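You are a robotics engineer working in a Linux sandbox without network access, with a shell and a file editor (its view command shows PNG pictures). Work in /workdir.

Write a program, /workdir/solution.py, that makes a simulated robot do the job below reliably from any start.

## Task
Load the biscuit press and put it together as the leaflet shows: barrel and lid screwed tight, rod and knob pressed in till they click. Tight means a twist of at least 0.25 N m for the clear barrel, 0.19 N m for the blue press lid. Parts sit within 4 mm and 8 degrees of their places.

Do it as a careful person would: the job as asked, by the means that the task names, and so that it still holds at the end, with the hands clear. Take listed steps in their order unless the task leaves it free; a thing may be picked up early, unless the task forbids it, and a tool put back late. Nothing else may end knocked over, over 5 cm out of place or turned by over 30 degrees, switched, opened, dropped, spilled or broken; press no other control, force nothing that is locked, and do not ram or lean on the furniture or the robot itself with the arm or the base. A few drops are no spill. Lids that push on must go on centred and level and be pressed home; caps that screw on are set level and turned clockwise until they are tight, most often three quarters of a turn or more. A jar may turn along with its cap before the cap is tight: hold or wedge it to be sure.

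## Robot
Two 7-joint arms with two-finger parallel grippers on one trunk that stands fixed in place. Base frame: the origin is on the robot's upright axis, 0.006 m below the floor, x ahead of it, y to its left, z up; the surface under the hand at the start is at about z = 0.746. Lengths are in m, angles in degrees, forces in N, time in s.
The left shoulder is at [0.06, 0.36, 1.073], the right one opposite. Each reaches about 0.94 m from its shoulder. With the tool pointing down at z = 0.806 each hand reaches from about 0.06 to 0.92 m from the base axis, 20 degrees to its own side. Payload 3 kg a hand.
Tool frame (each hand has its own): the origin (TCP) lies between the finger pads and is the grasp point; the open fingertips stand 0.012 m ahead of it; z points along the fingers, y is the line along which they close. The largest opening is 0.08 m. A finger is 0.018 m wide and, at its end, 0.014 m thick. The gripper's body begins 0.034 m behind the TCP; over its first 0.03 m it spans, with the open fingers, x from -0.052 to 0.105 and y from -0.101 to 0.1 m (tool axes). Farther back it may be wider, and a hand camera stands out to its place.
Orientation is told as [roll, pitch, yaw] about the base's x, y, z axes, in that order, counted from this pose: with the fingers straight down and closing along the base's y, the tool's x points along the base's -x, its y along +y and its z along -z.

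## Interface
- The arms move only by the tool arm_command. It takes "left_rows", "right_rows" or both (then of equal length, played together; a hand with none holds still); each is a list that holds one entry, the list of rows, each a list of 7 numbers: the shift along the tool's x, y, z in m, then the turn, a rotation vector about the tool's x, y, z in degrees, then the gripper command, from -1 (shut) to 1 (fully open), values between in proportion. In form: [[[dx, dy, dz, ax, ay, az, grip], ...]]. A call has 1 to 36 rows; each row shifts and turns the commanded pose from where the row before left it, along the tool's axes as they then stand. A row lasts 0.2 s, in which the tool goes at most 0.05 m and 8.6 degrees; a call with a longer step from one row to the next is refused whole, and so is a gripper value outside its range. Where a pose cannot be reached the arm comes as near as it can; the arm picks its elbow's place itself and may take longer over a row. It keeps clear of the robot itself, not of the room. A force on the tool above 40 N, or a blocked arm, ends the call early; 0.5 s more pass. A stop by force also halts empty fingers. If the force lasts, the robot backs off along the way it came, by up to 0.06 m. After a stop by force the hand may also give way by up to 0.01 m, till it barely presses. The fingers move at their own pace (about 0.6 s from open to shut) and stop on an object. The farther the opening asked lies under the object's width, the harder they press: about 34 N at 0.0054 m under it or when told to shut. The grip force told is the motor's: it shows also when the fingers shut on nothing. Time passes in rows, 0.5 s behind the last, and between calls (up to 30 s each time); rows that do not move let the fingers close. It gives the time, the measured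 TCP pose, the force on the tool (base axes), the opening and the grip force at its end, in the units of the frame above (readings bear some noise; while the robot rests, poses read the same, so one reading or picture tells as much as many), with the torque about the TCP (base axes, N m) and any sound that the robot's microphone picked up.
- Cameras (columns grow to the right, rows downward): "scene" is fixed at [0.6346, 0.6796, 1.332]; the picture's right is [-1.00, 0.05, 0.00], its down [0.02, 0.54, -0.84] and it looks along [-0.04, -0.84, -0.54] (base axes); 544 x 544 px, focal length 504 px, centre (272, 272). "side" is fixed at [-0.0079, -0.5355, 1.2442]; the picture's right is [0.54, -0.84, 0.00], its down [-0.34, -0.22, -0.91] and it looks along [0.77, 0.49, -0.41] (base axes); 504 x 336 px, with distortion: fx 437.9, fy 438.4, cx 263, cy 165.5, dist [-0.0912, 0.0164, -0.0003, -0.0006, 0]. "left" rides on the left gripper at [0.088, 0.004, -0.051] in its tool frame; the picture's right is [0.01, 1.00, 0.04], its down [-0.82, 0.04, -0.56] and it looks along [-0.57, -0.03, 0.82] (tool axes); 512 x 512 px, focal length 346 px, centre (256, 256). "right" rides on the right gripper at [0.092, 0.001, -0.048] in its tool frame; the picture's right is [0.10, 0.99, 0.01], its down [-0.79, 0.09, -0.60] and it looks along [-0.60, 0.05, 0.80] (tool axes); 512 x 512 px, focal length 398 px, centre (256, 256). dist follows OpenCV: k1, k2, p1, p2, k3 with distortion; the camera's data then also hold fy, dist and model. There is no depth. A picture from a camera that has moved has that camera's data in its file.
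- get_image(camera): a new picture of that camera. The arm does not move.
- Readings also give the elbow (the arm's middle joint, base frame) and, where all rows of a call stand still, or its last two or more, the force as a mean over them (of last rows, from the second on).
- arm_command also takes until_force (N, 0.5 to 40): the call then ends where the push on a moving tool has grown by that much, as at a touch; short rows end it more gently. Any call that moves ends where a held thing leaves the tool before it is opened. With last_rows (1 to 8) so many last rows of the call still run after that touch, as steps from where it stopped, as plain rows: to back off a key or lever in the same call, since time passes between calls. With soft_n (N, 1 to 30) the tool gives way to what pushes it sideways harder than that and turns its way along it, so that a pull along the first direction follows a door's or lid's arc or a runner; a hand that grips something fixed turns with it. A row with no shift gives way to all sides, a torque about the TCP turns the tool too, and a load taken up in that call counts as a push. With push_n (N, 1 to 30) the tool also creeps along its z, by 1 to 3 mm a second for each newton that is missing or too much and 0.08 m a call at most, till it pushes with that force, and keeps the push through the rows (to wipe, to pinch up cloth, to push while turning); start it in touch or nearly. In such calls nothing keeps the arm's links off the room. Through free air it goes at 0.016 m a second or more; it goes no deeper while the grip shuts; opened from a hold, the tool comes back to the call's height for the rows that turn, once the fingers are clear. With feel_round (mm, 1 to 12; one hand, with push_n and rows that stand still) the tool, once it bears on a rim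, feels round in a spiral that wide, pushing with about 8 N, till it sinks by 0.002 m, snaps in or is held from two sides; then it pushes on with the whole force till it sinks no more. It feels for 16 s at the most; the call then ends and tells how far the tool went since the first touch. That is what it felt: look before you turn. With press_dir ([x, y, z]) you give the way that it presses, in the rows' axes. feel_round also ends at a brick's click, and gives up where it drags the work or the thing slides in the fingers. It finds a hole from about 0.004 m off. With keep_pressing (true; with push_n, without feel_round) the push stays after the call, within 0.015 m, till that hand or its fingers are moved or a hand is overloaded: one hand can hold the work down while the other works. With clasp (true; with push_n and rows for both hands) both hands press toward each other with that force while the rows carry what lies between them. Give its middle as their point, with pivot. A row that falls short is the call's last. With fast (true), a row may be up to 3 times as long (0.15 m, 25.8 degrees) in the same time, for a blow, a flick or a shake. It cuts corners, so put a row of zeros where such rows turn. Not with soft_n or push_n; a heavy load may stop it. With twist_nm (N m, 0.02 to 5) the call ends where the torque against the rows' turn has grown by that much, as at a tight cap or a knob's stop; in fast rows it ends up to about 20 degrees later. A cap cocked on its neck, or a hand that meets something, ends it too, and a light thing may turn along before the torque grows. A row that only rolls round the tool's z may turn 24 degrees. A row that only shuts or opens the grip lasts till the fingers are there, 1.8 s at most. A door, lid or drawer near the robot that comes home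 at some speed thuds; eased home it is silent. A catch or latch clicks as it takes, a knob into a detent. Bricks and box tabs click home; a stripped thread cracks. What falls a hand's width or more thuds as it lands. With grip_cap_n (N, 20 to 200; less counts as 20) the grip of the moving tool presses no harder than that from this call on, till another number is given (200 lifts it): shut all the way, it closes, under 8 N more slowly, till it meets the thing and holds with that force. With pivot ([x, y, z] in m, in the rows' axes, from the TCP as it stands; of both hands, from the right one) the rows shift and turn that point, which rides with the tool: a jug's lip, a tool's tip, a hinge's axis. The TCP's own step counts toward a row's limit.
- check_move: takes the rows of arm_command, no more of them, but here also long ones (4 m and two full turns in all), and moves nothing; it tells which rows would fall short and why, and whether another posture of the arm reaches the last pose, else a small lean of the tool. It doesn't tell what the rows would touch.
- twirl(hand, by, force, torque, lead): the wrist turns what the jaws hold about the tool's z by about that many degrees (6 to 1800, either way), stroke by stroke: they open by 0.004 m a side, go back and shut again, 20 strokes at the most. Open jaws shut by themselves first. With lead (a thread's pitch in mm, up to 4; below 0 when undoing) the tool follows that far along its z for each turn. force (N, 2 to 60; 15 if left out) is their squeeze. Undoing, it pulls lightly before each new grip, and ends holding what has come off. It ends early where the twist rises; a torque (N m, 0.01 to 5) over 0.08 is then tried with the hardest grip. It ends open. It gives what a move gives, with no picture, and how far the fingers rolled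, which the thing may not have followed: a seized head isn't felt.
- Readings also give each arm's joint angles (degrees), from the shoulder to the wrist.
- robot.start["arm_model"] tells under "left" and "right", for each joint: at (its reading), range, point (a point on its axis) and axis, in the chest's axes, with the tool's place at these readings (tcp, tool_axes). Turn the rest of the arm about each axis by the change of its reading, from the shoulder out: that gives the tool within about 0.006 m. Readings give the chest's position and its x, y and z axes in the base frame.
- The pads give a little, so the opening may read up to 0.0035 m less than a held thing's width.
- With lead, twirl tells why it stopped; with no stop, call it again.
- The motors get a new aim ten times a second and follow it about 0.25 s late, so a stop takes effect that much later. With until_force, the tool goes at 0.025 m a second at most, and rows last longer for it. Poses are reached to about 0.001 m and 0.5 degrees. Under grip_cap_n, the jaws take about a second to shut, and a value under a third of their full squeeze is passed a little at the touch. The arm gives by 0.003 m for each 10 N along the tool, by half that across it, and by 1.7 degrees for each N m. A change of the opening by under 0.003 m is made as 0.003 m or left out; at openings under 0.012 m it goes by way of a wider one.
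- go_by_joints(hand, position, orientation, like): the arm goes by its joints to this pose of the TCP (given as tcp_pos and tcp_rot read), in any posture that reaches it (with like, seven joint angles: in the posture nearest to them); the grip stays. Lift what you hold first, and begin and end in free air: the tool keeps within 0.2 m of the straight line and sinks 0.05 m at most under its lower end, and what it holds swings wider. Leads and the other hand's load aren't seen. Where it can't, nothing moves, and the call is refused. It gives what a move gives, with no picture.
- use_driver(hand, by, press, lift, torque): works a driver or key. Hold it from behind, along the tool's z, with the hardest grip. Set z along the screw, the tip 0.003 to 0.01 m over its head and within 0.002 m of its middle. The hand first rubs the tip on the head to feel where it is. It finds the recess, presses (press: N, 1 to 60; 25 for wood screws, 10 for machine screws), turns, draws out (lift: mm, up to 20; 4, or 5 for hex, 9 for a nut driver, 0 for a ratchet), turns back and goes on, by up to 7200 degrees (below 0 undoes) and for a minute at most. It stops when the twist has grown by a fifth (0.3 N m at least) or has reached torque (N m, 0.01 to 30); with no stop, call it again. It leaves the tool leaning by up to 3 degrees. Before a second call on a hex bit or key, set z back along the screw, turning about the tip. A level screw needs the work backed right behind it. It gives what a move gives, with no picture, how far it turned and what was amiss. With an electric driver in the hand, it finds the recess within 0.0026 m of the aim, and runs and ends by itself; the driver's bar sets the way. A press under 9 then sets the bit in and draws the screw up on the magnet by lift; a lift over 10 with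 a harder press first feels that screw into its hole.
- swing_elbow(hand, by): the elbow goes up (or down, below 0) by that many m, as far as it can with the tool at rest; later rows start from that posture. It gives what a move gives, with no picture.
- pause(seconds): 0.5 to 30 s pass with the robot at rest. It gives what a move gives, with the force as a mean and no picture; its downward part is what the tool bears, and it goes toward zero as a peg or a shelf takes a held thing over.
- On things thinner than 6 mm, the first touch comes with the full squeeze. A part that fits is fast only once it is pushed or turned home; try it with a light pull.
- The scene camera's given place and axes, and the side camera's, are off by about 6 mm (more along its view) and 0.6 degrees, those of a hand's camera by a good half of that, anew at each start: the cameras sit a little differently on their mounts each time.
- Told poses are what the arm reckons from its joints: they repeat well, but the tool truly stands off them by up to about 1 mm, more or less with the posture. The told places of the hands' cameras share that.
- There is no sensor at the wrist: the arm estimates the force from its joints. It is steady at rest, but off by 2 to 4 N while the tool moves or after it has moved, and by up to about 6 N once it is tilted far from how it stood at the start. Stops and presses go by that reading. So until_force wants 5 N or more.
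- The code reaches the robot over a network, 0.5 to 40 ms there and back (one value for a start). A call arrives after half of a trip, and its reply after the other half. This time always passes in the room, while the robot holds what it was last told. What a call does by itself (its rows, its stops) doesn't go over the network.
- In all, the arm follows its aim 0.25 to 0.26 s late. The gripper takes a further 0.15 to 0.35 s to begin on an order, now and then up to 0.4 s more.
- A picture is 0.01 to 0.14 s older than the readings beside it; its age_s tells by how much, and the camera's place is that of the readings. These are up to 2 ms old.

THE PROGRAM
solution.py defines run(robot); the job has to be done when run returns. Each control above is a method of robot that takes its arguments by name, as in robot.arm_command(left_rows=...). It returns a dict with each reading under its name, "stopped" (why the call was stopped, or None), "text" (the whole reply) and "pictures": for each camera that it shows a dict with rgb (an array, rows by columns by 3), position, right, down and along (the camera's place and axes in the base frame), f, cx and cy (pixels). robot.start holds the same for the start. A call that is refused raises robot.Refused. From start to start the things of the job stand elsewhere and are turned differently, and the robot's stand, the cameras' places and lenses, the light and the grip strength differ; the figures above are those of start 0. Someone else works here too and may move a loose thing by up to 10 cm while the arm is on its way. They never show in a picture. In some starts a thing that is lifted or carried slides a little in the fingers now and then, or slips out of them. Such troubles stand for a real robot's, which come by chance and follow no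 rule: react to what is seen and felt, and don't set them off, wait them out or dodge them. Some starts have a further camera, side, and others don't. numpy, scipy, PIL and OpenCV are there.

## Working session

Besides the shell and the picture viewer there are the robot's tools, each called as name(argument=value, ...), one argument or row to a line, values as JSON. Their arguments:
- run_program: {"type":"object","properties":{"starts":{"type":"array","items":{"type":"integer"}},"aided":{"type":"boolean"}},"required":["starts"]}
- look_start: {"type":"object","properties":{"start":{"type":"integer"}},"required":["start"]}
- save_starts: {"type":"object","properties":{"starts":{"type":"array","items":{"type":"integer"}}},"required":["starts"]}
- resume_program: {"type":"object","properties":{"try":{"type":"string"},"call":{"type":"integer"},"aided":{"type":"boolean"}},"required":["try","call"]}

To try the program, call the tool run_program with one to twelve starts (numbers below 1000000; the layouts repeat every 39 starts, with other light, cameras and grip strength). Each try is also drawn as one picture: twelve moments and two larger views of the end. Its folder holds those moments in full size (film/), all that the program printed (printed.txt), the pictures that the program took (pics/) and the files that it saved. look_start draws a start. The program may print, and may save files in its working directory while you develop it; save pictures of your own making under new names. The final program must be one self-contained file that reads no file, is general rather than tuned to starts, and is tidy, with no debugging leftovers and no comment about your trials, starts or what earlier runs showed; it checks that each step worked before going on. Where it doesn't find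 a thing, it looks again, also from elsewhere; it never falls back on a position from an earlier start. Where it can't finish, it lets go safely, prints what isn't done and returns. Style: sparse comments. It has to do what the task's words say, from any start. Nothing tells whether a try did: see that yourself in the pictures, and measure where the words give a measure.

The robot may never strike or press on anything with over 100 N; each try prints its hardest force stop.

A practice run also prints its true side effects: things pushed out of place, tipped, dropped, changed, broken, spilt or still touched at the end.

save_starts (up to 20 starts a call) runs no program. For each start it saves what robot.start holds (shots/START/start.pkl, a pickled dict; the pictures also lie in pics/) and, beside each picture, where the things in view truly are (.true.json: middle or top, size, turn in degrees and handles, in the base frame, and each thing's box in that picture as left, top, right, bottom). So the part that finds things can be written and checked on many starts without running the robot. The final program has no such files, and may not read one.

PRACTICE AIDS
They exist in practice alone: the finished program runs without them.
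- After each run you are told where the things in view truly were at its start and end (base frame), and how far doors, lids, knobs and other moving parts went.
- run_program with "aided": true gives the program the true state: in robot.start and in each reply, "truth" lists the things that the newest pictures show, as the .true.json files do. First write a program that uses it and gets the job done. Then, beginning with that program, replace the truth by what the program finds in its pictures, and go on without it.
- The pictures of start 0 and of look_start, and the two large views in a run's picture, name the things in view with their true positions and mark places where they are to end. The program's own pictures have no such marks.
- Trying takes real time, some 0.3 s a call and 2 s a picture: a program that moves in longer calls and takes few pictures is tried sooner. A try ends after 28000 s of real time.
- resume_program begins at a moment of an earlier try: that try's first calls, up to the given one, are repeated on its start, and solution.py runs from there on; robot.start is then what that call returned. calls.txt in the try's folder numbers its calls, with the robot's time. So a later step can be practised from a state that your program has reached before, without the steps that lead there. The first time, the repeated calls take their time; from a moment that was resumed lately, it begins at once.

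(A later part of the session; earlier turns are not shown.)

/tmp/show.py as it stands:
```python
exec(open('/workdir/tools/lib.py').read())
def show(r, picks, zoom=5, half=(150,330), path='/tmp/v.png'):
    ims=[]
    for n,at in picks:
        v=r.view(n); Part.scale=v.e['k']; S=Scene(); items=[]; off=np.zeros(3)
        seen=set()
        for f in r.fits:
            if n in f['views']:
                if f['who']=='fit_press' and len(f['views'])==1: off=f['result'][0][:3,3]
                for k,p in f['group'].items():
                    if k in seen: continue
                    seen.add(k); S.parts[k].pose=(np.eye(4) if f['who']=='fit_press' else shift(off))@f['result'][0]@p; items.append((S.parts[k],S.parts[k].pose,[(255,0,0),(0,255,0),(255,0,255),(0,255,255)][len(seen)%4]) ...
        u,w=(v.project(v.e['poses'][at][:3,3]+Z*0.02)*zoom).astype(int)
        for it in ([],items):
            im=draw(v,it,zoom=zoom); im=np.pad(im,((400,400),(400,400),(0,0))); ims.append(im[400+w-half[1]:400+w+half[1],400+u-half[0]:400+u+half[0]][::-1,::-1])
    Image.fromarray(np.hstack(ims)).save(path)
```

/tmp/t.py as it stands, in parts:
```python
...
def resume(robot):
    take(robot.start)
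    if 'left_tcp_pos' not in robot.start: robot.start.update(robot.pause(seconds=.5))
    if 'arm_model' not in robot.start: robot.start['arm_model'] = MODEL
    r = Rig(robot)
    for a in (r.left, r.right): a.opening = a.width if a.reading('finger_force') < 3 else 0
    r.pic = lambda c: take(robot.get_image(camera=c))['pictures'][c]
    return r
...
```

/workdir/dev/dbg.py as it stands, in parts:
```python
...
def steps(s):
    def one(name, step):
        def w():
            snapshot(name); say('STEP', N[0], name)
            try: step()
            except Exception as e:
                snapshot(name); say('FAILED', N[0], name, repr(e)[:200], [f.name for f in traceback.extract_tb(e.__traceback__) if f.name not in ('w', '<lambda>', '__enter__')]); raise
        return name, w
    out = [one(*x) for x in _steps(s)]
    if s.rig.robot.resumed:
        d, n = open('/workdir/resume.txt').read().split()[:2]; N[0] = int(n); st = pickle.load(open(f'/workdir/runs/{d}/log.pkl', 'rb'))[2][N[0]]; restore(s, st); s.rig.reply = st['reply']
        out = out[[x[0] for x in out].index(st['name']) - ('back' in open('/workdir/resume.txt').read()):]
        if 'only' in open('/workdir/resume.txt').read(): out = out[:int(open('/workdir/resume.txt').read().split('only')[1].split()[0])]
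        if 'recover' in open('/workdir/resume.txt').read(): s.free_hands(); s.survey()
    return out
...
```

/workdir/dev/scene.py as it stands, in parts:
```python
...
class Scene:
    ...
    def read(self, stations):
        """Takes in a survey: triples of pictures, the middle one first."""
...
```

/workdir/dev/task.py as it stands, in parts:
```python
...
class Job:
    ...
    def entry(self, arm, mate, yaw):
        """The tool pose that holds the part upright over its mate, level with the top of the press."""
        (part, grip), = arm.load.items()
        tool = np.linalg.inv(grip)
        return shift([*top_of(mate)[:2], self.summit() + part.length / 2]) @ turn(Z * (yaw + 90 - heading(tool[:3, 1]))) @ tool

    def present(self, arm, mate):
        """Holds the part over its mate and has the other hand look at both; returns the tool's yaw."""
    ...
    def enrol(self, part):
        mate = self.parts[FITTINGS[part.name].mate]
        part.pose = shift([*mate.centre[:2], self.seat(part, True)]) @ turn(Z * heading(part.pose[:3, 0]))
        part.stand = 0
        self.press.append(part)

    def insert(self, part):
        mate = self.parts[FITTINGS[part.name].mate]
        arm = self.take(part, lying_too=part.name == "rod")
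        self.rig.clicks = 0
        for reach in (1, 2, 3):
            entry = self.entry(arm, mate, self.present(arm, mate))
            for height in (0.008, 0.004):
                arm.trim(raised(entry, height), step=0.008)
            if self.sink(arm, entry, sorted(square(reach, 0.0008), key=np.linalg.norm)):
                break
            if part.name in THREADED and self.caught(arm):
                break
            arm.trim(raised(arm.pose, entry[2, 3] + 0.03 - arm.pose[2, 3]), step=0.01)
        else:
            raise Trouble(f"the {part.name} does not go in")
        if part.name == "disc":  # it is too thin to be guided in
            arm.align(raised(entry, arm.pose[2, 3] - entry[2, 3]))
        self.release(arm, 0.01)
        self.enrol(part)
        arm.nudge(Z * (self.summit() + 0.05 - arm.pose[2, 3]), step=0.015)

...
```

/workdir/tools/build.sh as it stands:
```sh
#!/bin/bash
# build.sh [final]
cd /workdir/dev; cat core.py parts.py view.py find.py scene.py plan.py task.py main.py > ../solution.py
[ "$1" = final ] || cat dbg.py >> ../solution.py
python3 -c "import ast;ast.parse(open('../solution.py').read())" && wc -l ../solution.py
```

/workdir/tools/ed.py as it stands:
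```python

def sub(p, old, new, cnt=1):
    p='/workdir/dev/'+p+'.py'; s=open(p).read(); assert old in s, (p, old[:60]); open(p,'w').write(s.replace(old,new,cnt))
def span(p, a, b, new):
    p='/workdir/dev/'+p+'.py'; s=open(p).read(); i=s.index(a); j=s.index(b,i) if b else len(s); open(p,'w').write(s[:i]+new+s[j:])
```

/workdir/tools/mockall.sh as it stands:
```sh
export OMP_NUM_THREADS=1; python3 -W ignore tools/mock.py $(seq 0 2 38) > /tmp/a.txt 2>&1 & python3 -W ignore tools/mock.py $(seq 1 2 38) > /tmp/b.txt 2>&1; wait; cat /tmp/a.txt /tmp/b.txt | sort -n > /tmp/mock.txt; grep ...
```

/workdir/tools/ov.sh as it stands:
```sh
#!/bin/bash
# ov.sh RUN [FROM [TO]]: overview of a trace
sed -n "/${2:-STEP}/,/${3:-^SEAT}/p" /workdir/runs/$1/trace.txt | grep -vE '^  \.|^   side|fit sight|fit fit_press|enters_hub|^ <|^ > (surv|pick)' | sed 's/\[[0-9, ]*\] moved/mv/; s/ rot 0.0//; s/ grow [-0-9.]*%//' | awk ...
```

resume_program(
  try="053_start163",
  call=533,
  aided=true,
)

```text
start 163: the program ran to its end; ended at 1231 s after 391 calls; force stops 0; side effects: none; picture: runs/055_start163/film.png
truly, at the start (base frame, m): press foot middle [0.523, -0.253, 0.744], turned 25.0 degrees; star disc middle [0.655, 0.01, 0.764], turned -131.0 degrees; chilled dough log middle [0.74, 0.125, 0.772], turned -38.0 degrees; white piston middle [0.791, -0.181, 0.745], turned -24.0 degrees; red dosing collar middle [0.626, -0.344, 0.74], turned -168.0 degrees; black cross handle middle [0.603, -0.157, 0.739], turned -135.0 degrees; clear barrel middle [0.789, -0.041, 0.756], turned 118.0 degrees; piston rod middle [0.615, -0.058, 0.782], turned 46.0 degrees; blue press lid middle [0.688, -0.24, 0.744], turned -121.0 degrees; blue end knob middle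 [0.604, -0.404, 0.741], turned 34.0 degrees; biscuit chimney middle [0.674, 0.306, 0.749], turned -121.0 degrees; biscuit fence middle [0.795, 0.184, 0.755], turned -69.0 degrees; parts holder middle [0.637, -0.023, 0.747], turned -122.0 degrees; biscuit fence middle [0.761, 0.275, 0.755], turned -69.0 degrees; red lollipop middle [0.857, 0.187, 0.769], turned -69.0 degrees; biscuit rack middle [0.805, 0.24, 0.739], turned -69.0 degrees
truly, at the end (base frame, m): press foot middle [0.479, -0.003, 0.744], turned 38.0 degrees; star disc middle [0.479, -0.002, 0.745], turned 151.0 degrees; chilled dough log middle [0.74, 0.125, 0.772], turned -38.0 degrees; white piston middle [0.791, -0.181, 0.745], turned -24.0 degrees; red dosing collar middle [0.626, -0.344, 0.74], turned -168.0 degrees; black cross handle middle [0.603, -0.157, 0.739], turned -135.0 degrees; clear barrel middle [0.479, -0.003, 0.798], turned -27.0 degrees; piston rod middle [0.615, -0.058, 0.782], turned 46.0 degrees; blue press lid middle [0.434, -0.243, 0.744], turned -14.0 degrees; blue end knob middle [0.604, -0.404, 0.741], turned 34.0 degrees
```

```bash
cd /workdir && sed -n 30,42p runs/055_start163/trace.txt | cut -c1-170; bash tools/ov.sh 055_start163 | head -40;  echo "053_start157 294 recover only 1" > resume.txt; grep -E "STEP|FAILED" runs/053_start157/trace.txt | cut -c1-200
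```

```text
  . 562 unwind/trim r 1 676 [609.5 -252.3 1000.6] [-12 24 170] F [-1 -0 -1] Tz -0.1 -0.18 w 57.5 33.9 !! {'right hand out of reach, approached as f': 'row 1 (row 1: joint
  . 563 unwind/trim r 1 677 [609.3 -253.2 1001.8] [-12 25 170] F [-1 -1 -2] Tz 0.05 -0.16 w 57.5 34.3 !! {'right hand out of reach, approached as f': 'row 1 (row 1: joint
  . 564 unwind/trim r 1 678 [609.3 -253.1 1003.2] [-12 25 170] F [-0 -1 -2] Tz 0.01 -0.17 w 57.5 33.5 !! {'right hand out of reach, approached as f': 'row 1 (row 1: joint
  . 565 unwind/trim r 1 679 [609.4 -253.0 1004.1] [-12 25 170] F [-0 -0 -2] Tz 0.04 -0.15 w 57.5 34.2 !! {'right hand out of reach, approached as f': 'row 1 (row 1: joint
  . 566 unwind/trim r 1 680 [608.4 -252.9 1005.1] [-13 25 169] F [0 -1 -3] Tz 0.15 -0.18 w 57.5 34.4 !! {'right hand out of reach, approached as f': 'row 1 (row 1: joint 
  . 567 travel/unwind r 36 688 [742.4 -181.0 1081.0] [22 -15 -21] F [2 -2 -3] Tz 0.32 -0.15 w 57.5 34.0  
  . 568 go/travel r 24 693 [502.3 -248.9 813.6] [-0 -48 165] F [3 -0 1] Tz 0.28 -0.28 w 57.5 33.5  
  . 569 lower/trim r 16 697 [503.1 -249.1 782.2] [0 -48 165] F [4 -0 1] Tz 0.38 -0.28 w 57.5 34.2  
  . 570 release/jaws r 1 698 [503.1 -249.1 782.3] [0 -48 165] F [4 -0 1] Tz 0.37 -0.28 w 71.7 0.0  
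  . 571 release/nudge r 3 699 [503.2 -249.4 821.9] [0 -48 165] F [4 -1 0] Tz 0.12 -0.29 w 71.7 0.0  
  . 572 park/travel r 24 704 [427.6 -429.7 1093.1] [0 20 0] F [0 1 0] Tz 0.05 -0.33 w 71.7 0.1  
 > survey 572
  . 573 survey/travel l 6 706 [507.6 365.2 1156.2] [0 -20 0] F [-1 1 -1] Tz -0.23 0.03 w 79.9 0.1  
STEP 680 screw in the barrel
 > try_lid 680
  fit locate barrel mv [-0.1 0.3 -0.0] err [-0.1 -0.4 0.7] tilt 0 score 0.64 0.65
 > set_down 690 left 
  fit locate lid mv [0.2 0.2 0.2] err [-0.2 0.4 0.6] tilt 180 score 0.77 0.77
 > set_down 714 right
  fit locate lid mv [-1.1 1.2 0.1] rot -0.8 err [-0.9 0.2 -0.3] tilt 90 score 0.78 0.79
 > set_down 729 right
  fit locate lid mv [3.0 6.1 0.5] err [0.6 0.4 0.9] tilt 0 score 0.83 0.81
  SIGHT lid shift [0.1 -0.3 -0.2] turn [0.1 0.2 0.1] relerr [-0.6 -0.2 -0.3] blind [-0.7 0.1 -0.0] tilt 0
 > set_down 781 right 
  fit locate barrel mv [-1.0 2.4 -0.0] err [-0.1 0.7 0.7] tilt 0 score 0.58 0.57
  SIGHT barrel shift [-0.2 -0.1 0.2] turn [0.0 -0.2 0.0] relerr [-0.4 -0.1 0.2] blind [-0.2 0.0 0.0] tilt 0
 > sink 817 right  
  fit refined barrel mv [-0.0 -0.5 0.3] err [0.6 0.0 0.4] tilt 0  score 0.56 0.57
 > tighten_barrel 836
 > screw 845 left barrel  
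 > screw 889 left barrel    right
END t 1230 k 1.0333 table 0.7310 cpu 50
SEAT foot [0 0 0] disc [0 1 0] barrel [0 0 -0]
STEP 0 look over the table
STEP 109 stand the foot
FAILED 126 stand the foot Trouble('the fingers missed the foot') ['stand_foot', 'take', 'pick']
STEP 235 stand the foot
STEP 294 lay in the star disc
FAILED 363 lay in the star disc Trouble('the disc lay askew in the foot') ['fit_disc']
STEP 472 lay in the star disc
FAILED 478 lay in the star disc Trouble('the disc is not where it was seen') ['fit_disc', 'add', 'insert', 'take', 'pick', 'locate']
STEP 589 lay in the star disc
FAILED 595 lay in the star disc Trouble('the disc is not where it was seen') ['fit_disc', 'add', 'insert', 'take', 'pick', 'locate']
STEP 704 lay in the star disc
FAILED 710 lay in the star disc Trouble('the disc is not where it was seen') ['fit_disc', 'add', 'insert', 'take', 'pick', 'locate']
STEP 819 lay in the star disc
FAILED 825 lay in the star disc Trouble('the disc is not where it was seen') ['fit_disc', 'add', 'insert', 'take', 'pick', 'locate']
STEP 936 lay in the star disc
FAILED 936 lay in the star disc Trouble('the disc cannot be taken') ['fit_disc', 'add', 'insert', 'take']
```

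```bash
cd /workdir && python3 - <<'EOF'
exec(open('/workdir/tools/ed.py').read())
sub('dbg', "        if 'recover' in open", "        if 'enrol' in open('/workdir/resume.txt').read():\n            p = s.parts[open('/workdir/resume.txt').read().split('enrol')[1].split()[0]]; p.pose = np.eye(4); s.enrol(p)\n        if 'recover' in open")
EOF
bash tools/build.sh; echo "053_start157 363 enrol disc only 1" > resume.txt; W=170 bash tools/ov.sh 053_start157 "STEP 294" "FAILED 363"
```

```text
2044 ../solution.py
STEP 294 lay in the star disc
  fit locate disc mv [2.7 -1.0 0.0] err [-1.2 -0.5 -0.7] tilt 0 score 0.86 0.90
  SIGHT disc shift [-0.3 0.3 0.3] turn [0.0 -0.6 0.0] relerr [-1.5 1.0 -0.0] blind [-1.2 0.8 -0.3] tilt 0
 > sink 327 left  
  fit refined disc mv [-0.5 -0.2 0.0] err [-1.1 -0.5 -6.1] tilt 23  score 0.68 0.63
  fit locate foot mv [0.8 0.1 -0.2] err [-0.3 -0.2 -0.8] tilt 0 score 0.52 0.52
 > set_down 357 left 
FAILED 363 lay in the star disc Trouble('the disc lay askew in the foot') ['fit_disc']
```

resume_program(
  try="053_start157",
  call=363,
  aided=true,
)

```text
start 157: the program ran to its end; ended at 620 s after 159 calls; force stops 0; side effects: none; picture: runs/056_start157/film.png
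truly, at the start (base frame, m): press foot middle [0.855, -0.236, 0.76], turned -73.0 degrees; star disc middle [0.687, 0.157, 0.781], turned 72.0 degrees; chilled dough log middle [0.844, 0.167, 0.789], turned -127.0 degrees; white piston middle [0.82, 0.043, 0.761], turned 68.0 degrees; red dosing collar middle [0.718, -0.143, 0.756], turned -142.0 degrees; black cross handle middle [0.836, -0.069, 0.755], turned -65.0 degrees; clear barrel middle [0.583, -0.084, 0.772], turned 178.0 degrees; piston rod middle [0.641, 0.096, 0.799], turned 121.0 degrees; blue press lid middle [0.631, -0.238, 0.76], turned 27.0 degrees; blue end knob middle [0.739, -0.39, 0.757], turned -56.0 degrees; parts holder middle [0.668, 0.129, 0.763], turned -130.0 degrees; red lollipop middle [0.811, 0.261, 0.784], turned -132.0 degrees; biscuit chimney middle [0.695, 0.373, 0.766], turned -96.0 degrees; biscuit fence middle [0.782, 0.312, 0.77], turned -132.0 degrees
truly, at the end (base frame, m): press foot middle [0.453, 0.045, 0.76], turned 8.0 degrees; star disc middle [0.452, 0.044, 0.761], turned 67.0 degrees; chilled dough log middle [0.844, 0.167, 0.789], turned -127.0 degrees; white piston middle [0.82, 0.043, 0.761], turned 68.0 degrees; red dosing collar middle [0.718, -0.143, 0.756], turned -142.0 degrees; black cross handle middle [0.836, -0.069, 0.755], turned -65.0 degrees; clear barrel middle [0.583, -0.084, 0.772], turned 178.0 degrees; piston rod middle [0.641, 0.096, 0.799], turned 121.0 degrees; blue press lid middle [0.631, -0.238, 0.76], turned 27.0 degrees; blue end knob middle [0.739, -0.39, 0.757], turned -56.0 degrees; biscuit chimney middle [0.695, 0.373, 0.766], turned -96.0 degrees
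Could not lay in the star disc: the disc did not lie flat in the foot
```

```bash
cd /workdir && W=170 bash tools/ov.sh 056_start157; grep -E "tip_out|feel_level|lower" runs/056_start157/trace.txt | cut -c1-170 | head -20;  echo "053_start159 302 recover only 1" > resume.txt; grep -E "STEP|FAILED" runs/053_start159/trace.txt | cut -c1-200 | head -8
```

```text
STEP 363 lay in the star disc
  fit refined disc mv [-0.0 -1.5 1.3] err [-1.4 -0.4 -5.6] tilt 21  score 0.66 0.62
  fit locate foot mv [-0.7 -1.9 0.1] err [-0.6 0.7 -0.5] tilt 0 score 0.58 0.58
 > set_down 389 left 
FAILED 400 lay in the star disc Trouble('the disc did not lie flat in the foot') ['fit_disc']
   presence foot 0.72/1 barrel 0.47/2 dough 0.77/3 piston 0.70/5 rod 0.41/4 lid 0.79/1 collar 0.73/4 handle 0.61/6 knob 0.65/5
   press err [-0.6 0.9 -0.6] score 0.73
STEP 509 lay in the star disc
  fit refined disc mv [-0.0 -0.4 -0.1] err [-0.7 -0.0 -0.7] tilt 0  score 0.76 0.80
END t 620 k 1.0483 table 0.7463 cpu 22
SEAT foot [0 0 1] disc [-1 -1 1]
  . 372 lower/trim l 18 458 [454.0 46.6 785.3] [0 -0 -30] F [-1 0 2] Tz 0.32 0.0 w 0.0 18.7 !! {'stopped': 'stopped in row 12 (left hand):'} 
  . 373 lower/nudge l 3 460 [453.1 46.7 784.5] [-0 -0 -30] F [-1 0 5] Tz 0.26 -0.02 w 0.0 19.2  
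  . 374 lower/nudge l 1 460 [452.9 47.5 785.2] [-0 -0 -30] F [1 -0 -0] Tz 0.23 -0.02 w 0.0 18.9  
  . 375 feel_level/trim l 1 461 [453.1 46.0 801.2] [0 0 -30] F [0 0 -1] Tz 0.12 0.02 w 0.0 19.0  
  . 388 fit_disc/tip_out_disc l 29 487 [479.7 216.2 836.5] [-156 90 99] F [-3 1 0] Tz -0.09 0.0 w 60.8 27.6  
  . 389 fit_disc/tip_out_disc l 15 491 [480.3 215.8 836.0] [0 -20 -105] F [-1 0 -2] Tz 0.05 0.03 w 60.8 27.6  
  . 391 lower/trim l 16 498 [453.4 46.0 765.3] [0 -20 -135] F [1 -0 -1] Tz -0.03 0.05 w 60.8 27.6 !! {'stopped': 'stopped in row 16 (left hand):'} 
  . 392 lower/nudge l 3 499 [453.8 45.8 765.1] [0 -20 -135] F [-2 2 12] Tz -0.03 0.04 w 60.8 27.4  
  . 393 lower/nudge l 1 500 [453.5 47.0 765.0] [0 -20 -135] F [0 -0 -1] Tz 0.02 0.04 w 60.8 27.8  
  . 397 lower/trim l 18 508 [452.9 45.0 774.2] [0 -0 -135] F [-0 -1 0] Tz 0.12 -0.05 w 0.0 22.1 !! {'stopped': 'stopped in row 16 (left hand):'} 
  . 398 lower/nudge l 3 509 [452.9 45.1 774.1] [0 -0 -135] F [-2 1 8] Tz 0.14 -0.06 w 0.0 22.0  
  . 399 lower/nudge l 1 510 [452.8 45.1 774.2] [0 -0 -135] F [-0 -1 1] Tz 0.14 -0.05 w 0.0 21.3  
  . 400 feel_level/trim l 1 510 [451.2 46.8 801.3] [-0 0 -135] F [1 -1 -1] Tz 0.12 -0.05 w 0.0 22.3  
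  . 517 lower/trim l 18 614 [452.2 46.0 774.3] [0 0 -30] F [0 0 2] Tz 0.1 0.05 w 0.0 21.8 !! {'stopped': 'stopped in row 16 (left hand):'} 
  . 518 lower/nudge l 3 615 [452.5 45.7 774.2] [0 0 -30] F [-2 2 10] Tz 0.08 0.05 w 0.0 22.0  
  . 519 lower/nudge l 1 616 [452.4 45.7 774.3] [0 0 -30] F [0 -0 2] Tz 0.09 0.05 w 0.0 21.8  
  . 520 feel_level/trim l 1 617 [452.6 45.8 801.6] [-0 0 -30] F [0 0 1] Tz -0.06 0.1 w 0.0 21.5  
STEP 0 look over the table
STEP 109 stand the foot
STEP 168 lay in the star disc
FAILED 187 lay in the star disc Slipped('the disc slipped out of the fingers') ['fit_disc', 'add', 'insert', 'present', 'go', 'travel', 'follow', 'check_load']
STEP 302 lay in the star disc
FAILED 317 lay in the star disc Trouble('the fingers missed the disc') ['fit_disc', 'add', 'insert', 'take', 'pick']
STEP 428 lay in the star disc
FAILED 434 lay in the star disc Trouble('the disc is not where it was seen') ['fit_disc', 'add', 'insert', 'take', 'pick', 'locate']
```

```bash
cd /workdir && echo "053_start159 187 recover only 1" > resume.txt
```

```text
(no output)
```

resume_program(
  try="053_start159",
  call=187,
  aided=true,
)

```text
start 159: the program ran to its end; ended at 588 s after 348 calls; force stops 0; side effects: none; picture: runs/057_start159/film.png
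truly, at the start (base frame, m): press foot middle [0.622, -0.217, 0.745], turned 121.0 degrees; star disc middle [0.575, 0.117, 0.765], turned -75.0 degrees; chilled dough log middle [0.73, 0.012, 0.773], turned 56.0 degrees; white piston middle [0.614, -0.074, 0.746], turned 52.0 degrees; red dosing collar middle [0.835, -0.232, 0.741], turned 62.0 degrees; black cross handle middle [0.835, 0.128, 0.74], turned 117.0 degrees; clear barrel middle [0.72, 0.244, 0.756], turned 30.0 degrees; piston rod middle [0.565, 0.05, 0.783], turned -146.0 degrees; blue press lid middle [0.816, 0.008, 0.745], turned 155.0 degrees; blue end knob middle [0.807, -0.333, 0.742], turned -18.0 degrees; parts holder middle [0.571, 0.09, 0.748], turned -99.0 degrees
truly, at the end (base frame, m): press foot middle [0.44, -0.033, 0.745], turned 91.0 degrees; star disc middle [0.44, -0.032, 0.746], turned -60.0 degrees; chilled dough log middle [0.73, 0.012, 0.773], turned 56.0 degrees; white piston middle [0.614, -0.074, 0.746], turned 52.0 degrees; red dosing collar middle [0.835, -0.232, 0.741], turned 62.0 degrees; black cross handle middle [0.835, 0.128, 0.74], turned 117.0 degrees; clear barrel middle [0.72, 0.244, 0.756], turned 30.0 degrees; piston rod middle [0.565, 0.05, 0.783], turned -146.0 degrees; blue press lid middle [0.816, 0.008, 0.745], turned 155.0 degrees; blue end knob middle [0.807, -0.333, 0.742], turned -18.0 degrees
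Could not lay in the star disc: the disc did not lie flat in the foot
```

```bash
cd /workdir && W=170 bash tools/ov.sh 057_start159; grep -E "sink|align|release|insert" runs/057_start159/trace.txt | cut -c1-170 | head -24
```

```text
STEP 302 lay in the star disc
  fit locate disc mv [-12.9 1.5 -0.6] err [-0.7 -0.0 0.7] tilt 19 score 0.60 0.62
  fit locate disc mv [0.3 0.1 0.3] rot -6.6 err [-0.3 0.0 1.1] tilt 19  score 0.84 0.85
  SIGHT disc shift [-2.9 0.5 -0.3] turn [-0.0 -1.6 -0.0] relerr [0.3 1.3 0.5] blind [3.2 0.8 0.8] tilt 2
 > sink 330 left  
  fit refined disc mv [-0.6 -0.5 -0.9] err [-0.4 -0.2 -4.1] tilt 22  score 0.47 0.47
  fit locate foot mv [-0.3 1.3 -0.1] err [-0.2 0.6 -0.2] tilt 0 score 0.67 0.68
 > set_down 362 right 
FAILED 369 lay in the star disc Trouble('the disc did not lie flat in the foot') ['fit_disc']
   presence foot 0.66/1 disc 0.05/36 barrel 0.48/2 dough 0.70/2 piston 0.72/3 rod 0.41/1 lid 0.65/3 collar 0.68/3 handle 0.64/3 knob 0.65/1
   spot disc [480 -162 734] z1.0 0 score 0.75 rival 0.30 err [0 1 1] tilt 0
   press err [2.0 0.2 -0.1] score 0.70
STEP 478 lay in the star disc
  fit locate disc mv [-0.8 0.7 0.1] err [-0.9 0.4 0.7] tilt 0 score 0.86 0.90
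  SIGHT disc shift [-3.3 -0.5 0.1] turn [-0.0 -4.4 -0.0] relerr [0.4 -0.2 1.3] blind [3.7 0.3 1.2] tilt 5
 > sink 514 right  
  fit refined disc mv [-0.2 -0.0 0.3] err [0.1 -0.3 0.1] tilt 0  score 0.75 0.74
END t 588 k 1.0177 table 0.7322 cpu 51
SEAT foot [0 0 0] disc [0 1 0]
  . 329 insert/trim l 3 352 [443.1 -25.8 774.6] [-0 51 75] F [-2 1 -2] Tz 0.51 0.0 w 46.6 42.7  
  . 330 insert/trim l 1 353 [441.9 -26.4 772.0] [-0 52 74] F [-2 1 2] Tz 0.51 -0.02 w 46.6 42.6  
 > sink 330 left  
  . 331 sink/trim l 1 354 [442.6 -25.1 771.8] [0 52 75] F [-2 0 -2] Tz 0.46 0.0 w 46.6 43.3  
  . 333 align/trim l 1 355 [443.0 -26.4 773.8] [0 52 75] F [-2 1 -2] Tz 0.37 0.01 w 46.6 43.6  
  . 334 align/trim l 1 356 [441.6 -25.7 773.5] [-0 52 74] F [-2 0 -2] Tz 0.37 -0.02 w 46.6 42.7  
  . 335 align/trim l 1 356 [442.6 -25.2 774.4] [0 52 75] F [-1 0 -3] Tz 0.35 -0.01 w 46.6 43.3  
  . 336 align/trim l 1 357 [442.7 -26.4 773.3] [0 52 75] F [-1 0 -2] Tz 0.37 -0.04 w 46.6 43.2  
  . 337 align/trim l 1 358 [442.1 -25.7 773.9] [1 52 75] F [-1 0 -2] Tz 0.32 -0.03 w 46.6 42.3  
  . 338 align/trim l 1 359 [442.6 -25.9 773.9] [-1 52 75] F [-2 -0 -1] Tz 0.35 -0.03 w 46.6 42.9  
  . 339 release/jaws l 1 360 [443.0 -26.3 773.9] [-1 52 74] F [-1 -0 -1] Tz 0.3 -0.01 w 60.5 0.0  
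  . 340 release/nudge l 1 360 [443.0 -26.0 784.0] [-1 52 75] F [-1 -1 -3] Tz 0.29 -0.02 w 60.5 0.1  
  . 341 insert/nudge l 2 361 [442.6 -25.8 807.6] [-1 52 75] F [-1 -2 -2] Tz 0.26 -0.02 w 60.5 0.1  
  . 365 release/jaws r 1 409 [440.9 -33.8 749.3] [0 -20 135] F [-1 1 2] Tz -0.17 0.14 w 71.5 0.1  
  . 366 release/nudge r 3 410 [440.7 -33.7 788.1] [0 -20 135] F [0 0 -0] Tz -0.16 0.14 w 71.5 0.0  
  . 513 insert/trim r 3 558 [443.9 -33.3 779.3] [-0 14 -15] F [1 -1 2] Tz 0.0 0.04 w 46.3 20.8  
  . 514 insert/trim r 1 559 [443.6 -34.0 774.4] [0 14 -15] F [0 -0 2] Tz -0.06 0.03 w 46.3 20.9  
 > sink 514 right  
  . 515 sink/trim r 1 560 [444.7 -33.9 773.1] [0 15 -15] F [-0 1 1] Tz -0.04 0.12 w 46.3 21.0  
  . 517 align/trim r 1 561 [444.2 -32.9 772.6] [0 14 -15] F [-0 -1 0] Tz -0.21 0.15 w 46.3 20.3  
  . 518 align/trim r 1 562 [443.8 -33.7 772.4] [-0 15 -15] F [0 0 1] Tz -0.16 0.15 w 46.3 20.9  
  . 519 release/jaws r 1 563 [443.8 -33.6 772.5] [-0 15 -15] F [0 1 1] Tz -0.15 0.15 w 60.5 0.0  
  . 520 release/nudge r 1 564 [443.5 -33.7 782.6] [-0 15 -15] F [0 1 0] Tz -0.11 0.11 w 60.5 0.1  
  . 521 insert/nudge r 2 565 [443.8 -33.7 806.9] [-0 15 -15] F [-0 2 -1] Tz -0.13 0.08 w 60.5 0.1  
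```

```bash
cd /workdir && grep -E "STEP|FAILED" runs/053_start154/trace.txt | cut -c1-200 | head -12; python3 - <<'EOF'
exec(open('/workdir/tools/ed.py').read())
sub('task', "for reach in (1, 2, 3):\n            entry = self.entry(arm, mate, self.present(arm, mate))", "for reach in (1, 2):\n            entry = self.entry(arm, mate, self.present(arm, mate))")
EOF
grep -c "> sink" runs/04[4-9]*/trace.txt runs/053*/trace.txt | head -40; for f in runs/04[3-9]*/trace.txt runs/053*/trace.txt; do awk '/^STEP/{s=$0; n=0} /^ > sink/{n++; if(n>1) print FILENAME, s, n}' $f; done | cut -c1-100
```

```text
STEP 0 look over the table
STEP 109 stand the foot
STEP 166 lay in the star disc
STEP 214 screw in the barrel
FAILED 289 screw in the barrel Slipped('the lid slipped out of the fingers') ['fit_barrel', 'try_lid', 'set_down', 'go', 'travel', 'follow', 'check_load']
STEP 405 screw in the barrel
FAILED 435 screw in the barrel Slipped('the barrel slipped out of the fingers') ['fit_barrel', 'add', 'insert', 'take', 'pick', 'nudge', 'move', 'follow', 'check_load']
STEP 552 screw in the barrel
STEP 717 load the dough
STEP 770 put in the piston
STEP 814 click in the rod
STEP 882 screw on the lid
runs/044_start138/trace.txt:10
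runs/044_start143/trace.txt:2
runs/044_start146/trace.txt:2
runs/044_start147/trace.txt:4
runs/044_start148/trace.txt:9
runs/044_start149/trace.txt:9
runs/045_start138/trace.txt:0
runs/045_start142/trace.txt:0
runs/045_start143/trace.txt:0
runs/045_start147/trace.txt:0
runs/046_start143/trace.txt:9
runs/046_start146/trace.txt:10
runs/046_start147/trace.txt:4
runs/046_start150/trace.txt:2
runs/046_start151/trace.txt:10
runs/046_start152/trace.txt:2
runs/047_start150/trace.txt:9
runs/047_start152/trace.txt:9
runs/047_start153/trace.txt:9
runs/047_start154/trace.txt:7
runs/047_start155/trace.txt:9
runs/047_start156/trace.txt:12
runs/048_start156/trace.txt:0
runs/049_start156/trace.txt:0
runs/053_start154/trace.txt:8
runs/053_start157/trace.txt:1
runs/053_start158/trace.txt:9
runs/053_start159/trace.txt:0
runs/053_start160/trace.txt:8
runs/053_start161/trace.txt:9
runs/053_start162/trace.txt:9
runs/053_start163/trace.txt:1
runs/044_start138/trace.txt STEP 1017 click on the knob 2
runs/046_start146/trace.txt STEP 1091 click on the knob 2
runs/046_start151/trace.txt STEP 748 screw on the lid 2
runs/047_start150/trace.txt STEP 601 screw on the lid 2
runs/047_start156/trace.txt STEP 197 screw in the barrel 2
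runs/047_start156/trace.txt STEP 197 screw in the barrel 3
runs/047_start156/trace.txt STEP 1160 screw in the barrel 2
runs/047_start156/trace.txt STEP 1160 screw in the barrel 3
runs/047_start156/trace.txt STEP 1780 screw in the barrel 2
runs/047_start156/trace.txt STEP 1780 screw in the barrel 3
runs/047_start156/trace.txt STEP 2398 screw in the barrel 2
runs/047_start156/trace.txt STEP 2398 screw in the barrel 3
runs/053_start154/trace.txt STEP 1173 screw on the lid 2
runs/053_start154/trace.txt STEP 1173 screw on the lid 3
```

```bash
cd /workdir && for f in runs/04[4-9]*/trace.txt runs/053*/trace.txt; do awk '/^STEP/{s=$NF} /^ > sink/{if(n>2) printf "%s:%s:%d ", substr(FILENAME,6,12), p, n; n=0; p=s} /sink\/nudge/{n++} END{if(n>2) printf "%s:%s:%d ", substr(FILENAME,6,12), p, n}' $f; done; echo; echo "053_start154 289 recover only 1" > resume.txt; bash tools/build.sh
```

```text
044_start138:knob:9 044_start146:barrel:9 046_start143:lid:3 046_start146:knob:9 046_start147:barrel:4 046_start150:barrel:9 046_start151:barrel:9 046_start151:lid:9 046_start151:lid:15 046_start151:collar:5 046_start151:knob:5 046_start152:barrel:3 047_start150:lid:15 047_start150:lid:40 047_start152:lid:4 047_start155:collar:3 047_start156:barrel:12 047_start156:barrel:25 047_start156:barrel:94 047_start156:barrel:9 047_start156:barrel:25 047_start156:barrel:49 047_start156:barrel:9 047_start156:barrel:25 047_start156:barrel:49 047_start156:barrel:9 047_start156:barrel:25 047_start156:barrel:49 053_start154:barrel:3 053_start154:lid:9 053_start154:lid:27 053_start154:lid:617 053_start158:knob:3 053_start160:barrel:4 053_start161:barrel:4 
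2044 ../solution.py
```

resume_program(
  try="053_start154",
  call=289,
  aided=true,
)

```text
start 154: the program ran to its end; ended at 929 s after 414 calls; force stops 0; side effects: none; picture: runs/058_start154/film.png
truly, at the start (base frame, m): press foot middle [0.608, -0.391, 0.751], turned -20.0 degrees; star disc middle [0.595, -0.051, 0.771], turned -88.0 degrees; chilled dough log middle [0.669, -0.253, 0.779], turned -105.0 degrees; white piston middle [0.534, -0.482, 0.752], turned 149.0 degrees; red dosing collar middle [0.629, -0.289, 0.747], turned 55.0 degrees; black cross handle middle [0.774, -0.281, 0.746], turned -8.0 degrees; clear barrel middle [0.783, -0.013, 0.762], turned 111.0 degrees; piston rod middle [0.597, -0.123, 0.789], turned 163.0 degrees; blue press lid middle [0.816, -0.187, 0.751], turned -59.0 degrees; blue end knob middle [0.59, -0.257, 0.748], turned -134.0 degrees; parts holder middle [0.594, -0.082, 0.754], turned -86.0 degrees; red lollipop middle [0.742, 0.099, 0.778], turned -144.0 degrees; biscuit fence middle [0.723, 0.158, 0.763], turned -144.0 degrees; biscuit tree middle [0.799, 0.141, 0.779], turned -144.0 degrees; biscuit rack middle [0.78, 0.163, 0.747], turned -144.0 degrees; biscuit chimney middle [0.702, 0.285, 0.758], turned -98.0 degrees
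truly, at the end (base frame, m): press foot middle [0.483, 0.001, 0.751], turned -47.0 degrees; star disc middle [0.483, 0.001, 0.752], turned 6.0 degrees; chilled dough log middle [0.669, -0.253, 0.779], turned -105.0 degrees; white piston middle [0.534, -0.482, 0.752], turned 149.0 degrees; red dosing collar middle [0.629, -0.289, 0.747], turned 55.0 degrees; black cross handle middle [0.774, -0.281, 0.746], turned -8.0 degrees; clear barrel middle [0.483, 0.001, 0.804], turned 67.0 degrees; piston rod middle [0.597, -0.123, 0.789], turned 163.0 degrees; blue press lid middle [0.8, -0.153, 0.751], turned -58.0 degrees; blue end knob middle [0.59, -0.257, 0.748], turned -134.0 degrees
Could not screw in the barrel: the barrel slipped out of the fingers
```

```bash
cd /workdir && W=170 bash tools/ov.sh 058_start154; (time bash tools/mockall.sh) 2>&1 | tail -12 | cut -c1-250
```

```text
STEP 405 screw in the barrel
  fit locate barrel mv [0.1 0.1 0.1] err [-0.1 -0.5 -0.0] tilt 180 score 0.55 0.55
 > set_down 415 left
  fit locate barrel mv [-3.0 -11.3 -1.5] rot -0.0 err [0.1 -2.5 -1.0] tilt 90 score 0.33 0.28
FAILED 433 screw in the barrel Slipped('the barrel slipped out of the fingers') ['fit_barrel', 'add', 'insert', 'take', 'pick', 'nudge', 'move', 'follow', 'check_load']
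   presence foot 0.69/4 barrel 0.31/4 dough 0.69/3 piston 0.64/1 rod 0.37/2 lid 0.74/1 collar 0.70/2 handle 0.53/3 knob 0.65/2
   press err [-0.2 3.6 0.4] score 0.66
STEP 548 screw in the barrel
  fit locate barrel mv [3.3 1.8 -0.3] rot -0.3 err [1.9 -1.8 0.8] tilt 90 score 0.35 0.33
 > set_down 558 left
  fit locate barrel mv [-1.0 -1.1 -0.1] err [0.5 -0.4 -0.2] tilt 0 score 0.56 0.57
  SIGHT barrel shift [-0.4 0.1 0.4] turn [-0.2 0.1 0.0] relerr [0.6 -0.1 0.2] blind [1.0 -0.1 -0.2] tilt 0
 > sink 593 left  
  fit refined barrel mv [-0.1 -0.4 -0.2] err [0.4 0.1 0.3] tilt 0  score 0.51 0.49
 > tighten_barrel 617
 > screw 626 right barrel  
 > screw 670 right barrel    left
END t 929 k 1.0045 table 0.7387 cpu 74
SEAT foot [0 0 -0] disc [0 0 -0] barrel [0 0 0]
TypeError: grip() got an unexpected keyword argument 'gently'
TypeError: grip() got an unexpected keyword argument 'gently'

real	0m2.034s
user	0m3.607s
sys	0m0.210s
```

```bash
cd /workdir && grep -E "spot|presence" runs/058_start154/trace.txt | cut -c1-170; awk '/STEP 405/,/FAILED 433/' runs/058_start154/trace.txt | cut -c1-200 | tail -22; ls runs/058_start154/pics | tail -30 | tr '\n' ' '; cat tools/crops.py
```

```text
   presence foot 0.69/1 barrel 0.46/1 dough 0.69/3 piston 0.65/1 rod 0.36/2 lid 0.00/38 collar 0.71/2 handle 0.52/3 knob 0.65/2
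   spot lid [800 -150 752] z1.0 0 score 0.67 rival 0.16 err [0 3 1] tilt 0
   presence foot 0.69/4 barrel 0.31/4 dough 0.69/3 piston 0.64/1 rod 0.37/2 lid 0.74/1 collar 0.70/2 handle 0.53/3 knob 0.65/2
  . 413 reach/trim l 8 518 [451.3 95.6 828.3] [-0 47 -0] F [-3 -0 0] Tz 0.03 -0.14 w 63.0 0.1  
  . 414 grip/jaws l 1 520 [451.3 95.8 828.1] [0 47 0] F [-2 0 -0] Tz -0.03 -0.15 w 46.6 41.5  
  . 415 pick/nudge l 3 521 [451.4 95.8 858.1] [0 47 0] F [-2 -0 0] Tz -0.25 -0.13 w 46.6 41.3  
 > set_down 415 left
  . 416 go/travel l 18 525 [516.0 281.0 809.1] [-1 -43 -120] F [-3 -1 2] Tz 0.13 -0.02 w 47.3 40.2  
  . 417 lower/trim l 17 529 [516.8 281.6 777.4] [0 -44 -120] F [-1 -0 5] Tz 0.43 0.02 w 46.3 39.0  
  . 418 release/jaws l 1 530 [516.2 281.2 776.1] [1 -43 -121] F [-2 -1 2] Tz 0.27 0.02 w 60.3 0.0  
  . 419 release/nudge l 3 532 [516.4 281.1 816.3] [1 -43 -121] F [-3 -0 0] Tz 0.15 -0.09 w 60.3 0.1  
  . 420 park/travel l 18 536 [428.3 426.8 1092.7] [0 19 0] F [-1 1 0] Tz -0.11 -0.11 w 60.3 0.2  
 > pick 420 barrel  
  . 421 go/travel l 12 539 [467.9 201.0 839.0] [45 0 -31] F [-0 -0 -0] Tz -0.17 -0.14 w 80.0 0.0  
  . 424 locate/circle_round l 6 542 [467.9 201.9 839.1] [-0 45 -121] F [-0 0 0] Tz -0.23 -0.15 w 80.0 0.0  
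  fit locate barrel [423, 426] moved [-3.0 -11.3 -1.5] rot -0.0 err [0.1 -2.5 -1.0] tilt 90 grow -1.5% score 0.33 0.28
  . 427 go/travel l 1 544 [476.6 206.6 811.7] [-0 45 -120] F [0 -1 -0] Tz -0.12 -0.04 w 63.0 0.0  
  . 428 reach/trim l 10 546 [476.6 206.8 763.3] [-0 45 -120] F [-0 -1 -0] Tz -0.09 -0.12 w 63.0 0.0  
  . 429 grip/jaws l 1 548 [476.6 206.7 763.4] [-0 45 -120] F [-0 -1 -0] Tz -0.07 -0.13 w 47.1 41.3  
  . 430 pick/nudge l 3 549 [475.7 206.8 793.6] [-0 45 -120] F [-1 1 -1] Tz -0.37 -0.13 w 37.1 0.6 !! {'stopped': 'stopped in row 3 (left hand): the held thing left the tool; the commanded p'} 
  . 431 gripping/squeeze l 2 550 [477.0 204.4 799.7] [0 46 -120] F [-1 -1 16] Tz -0.17 -0.01 w 0.0 30.4  
  . 432 gripping/squeeze l 2 551 [477.0 204.4 799.7] [0 46 -120] F [-1 -1 17] Tz -0.21 0.03 w 0.0 30.0  
  . 433 gripping/squeeze l 2 552 [477.0 204.5 799.7] [0 46 -120] F [-1 -1 17] Tz -0.19 0.0 w 0.0 29.8  
 < pick 433 TROUBLE the barrel slipped out of the fingers
FAILED 433 screw in the barrel Slipped('the barrel slipped out of the fingers') ['fit_barrel', 'add', 'insert', 'take', 'pick', 'nudge', 'move', 'follow', 'check_load']
595_left.json 595_left.png 598_left.json 598_left.png 612_left.json 612_left.png 615_left.json 615_left.png 624_right.json 624_right.png 627_right.json 627_right.png 630_right.json 630_right.png 635_left.json 635_left.png 657_right.json 657_right.png 660_right.json 660_right.png 663_right.json 663_right.png 668_right.json 668_right.png 671_right.json 671_right.png 716_left.json 716_left.png 753_scene.json 753_scene.png exec(open('/workdir/tools/show.py').read())
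def truepose(t,name):
    return shift(t['centre'])@turn(Z*t['yaw'])@(turn(Y*90) if name=='barrel' and 45<t['tilt']<135 else np.eye(4))
n,name=sys.argv[1:3]; first=int(sys.argv[3]) if len(sys.argv)>3 else 0
r=Run(n); first=next(i for i,e in enumerate(r.log) if e['n']>=first); T=r.log[first+35]['T']; Part.scale=r.log[-1]['k']; p=P(name,truepose(T[name],name)); ims=[]
for s in r.stations(first):
    v=s[0]
    if v.sees(p.centre):
        sc=match(p,p.pose,v,square(3,0.0015))[0].max(); im=crop(v,[],p.centre,zoom=2,half=(110,110)).copy(); cv2.putText(im,'%.2f'%sc,(3,18),0,0.6,(255,0,0),2); ims.append(im)
        print(F(np.median(sample(v.hues,v.project(p.patch(p.pose))),0),1,2),end=' ')
Image.fromarray(np.hstack(ims[:7])).save('/tmp/m.png')
```

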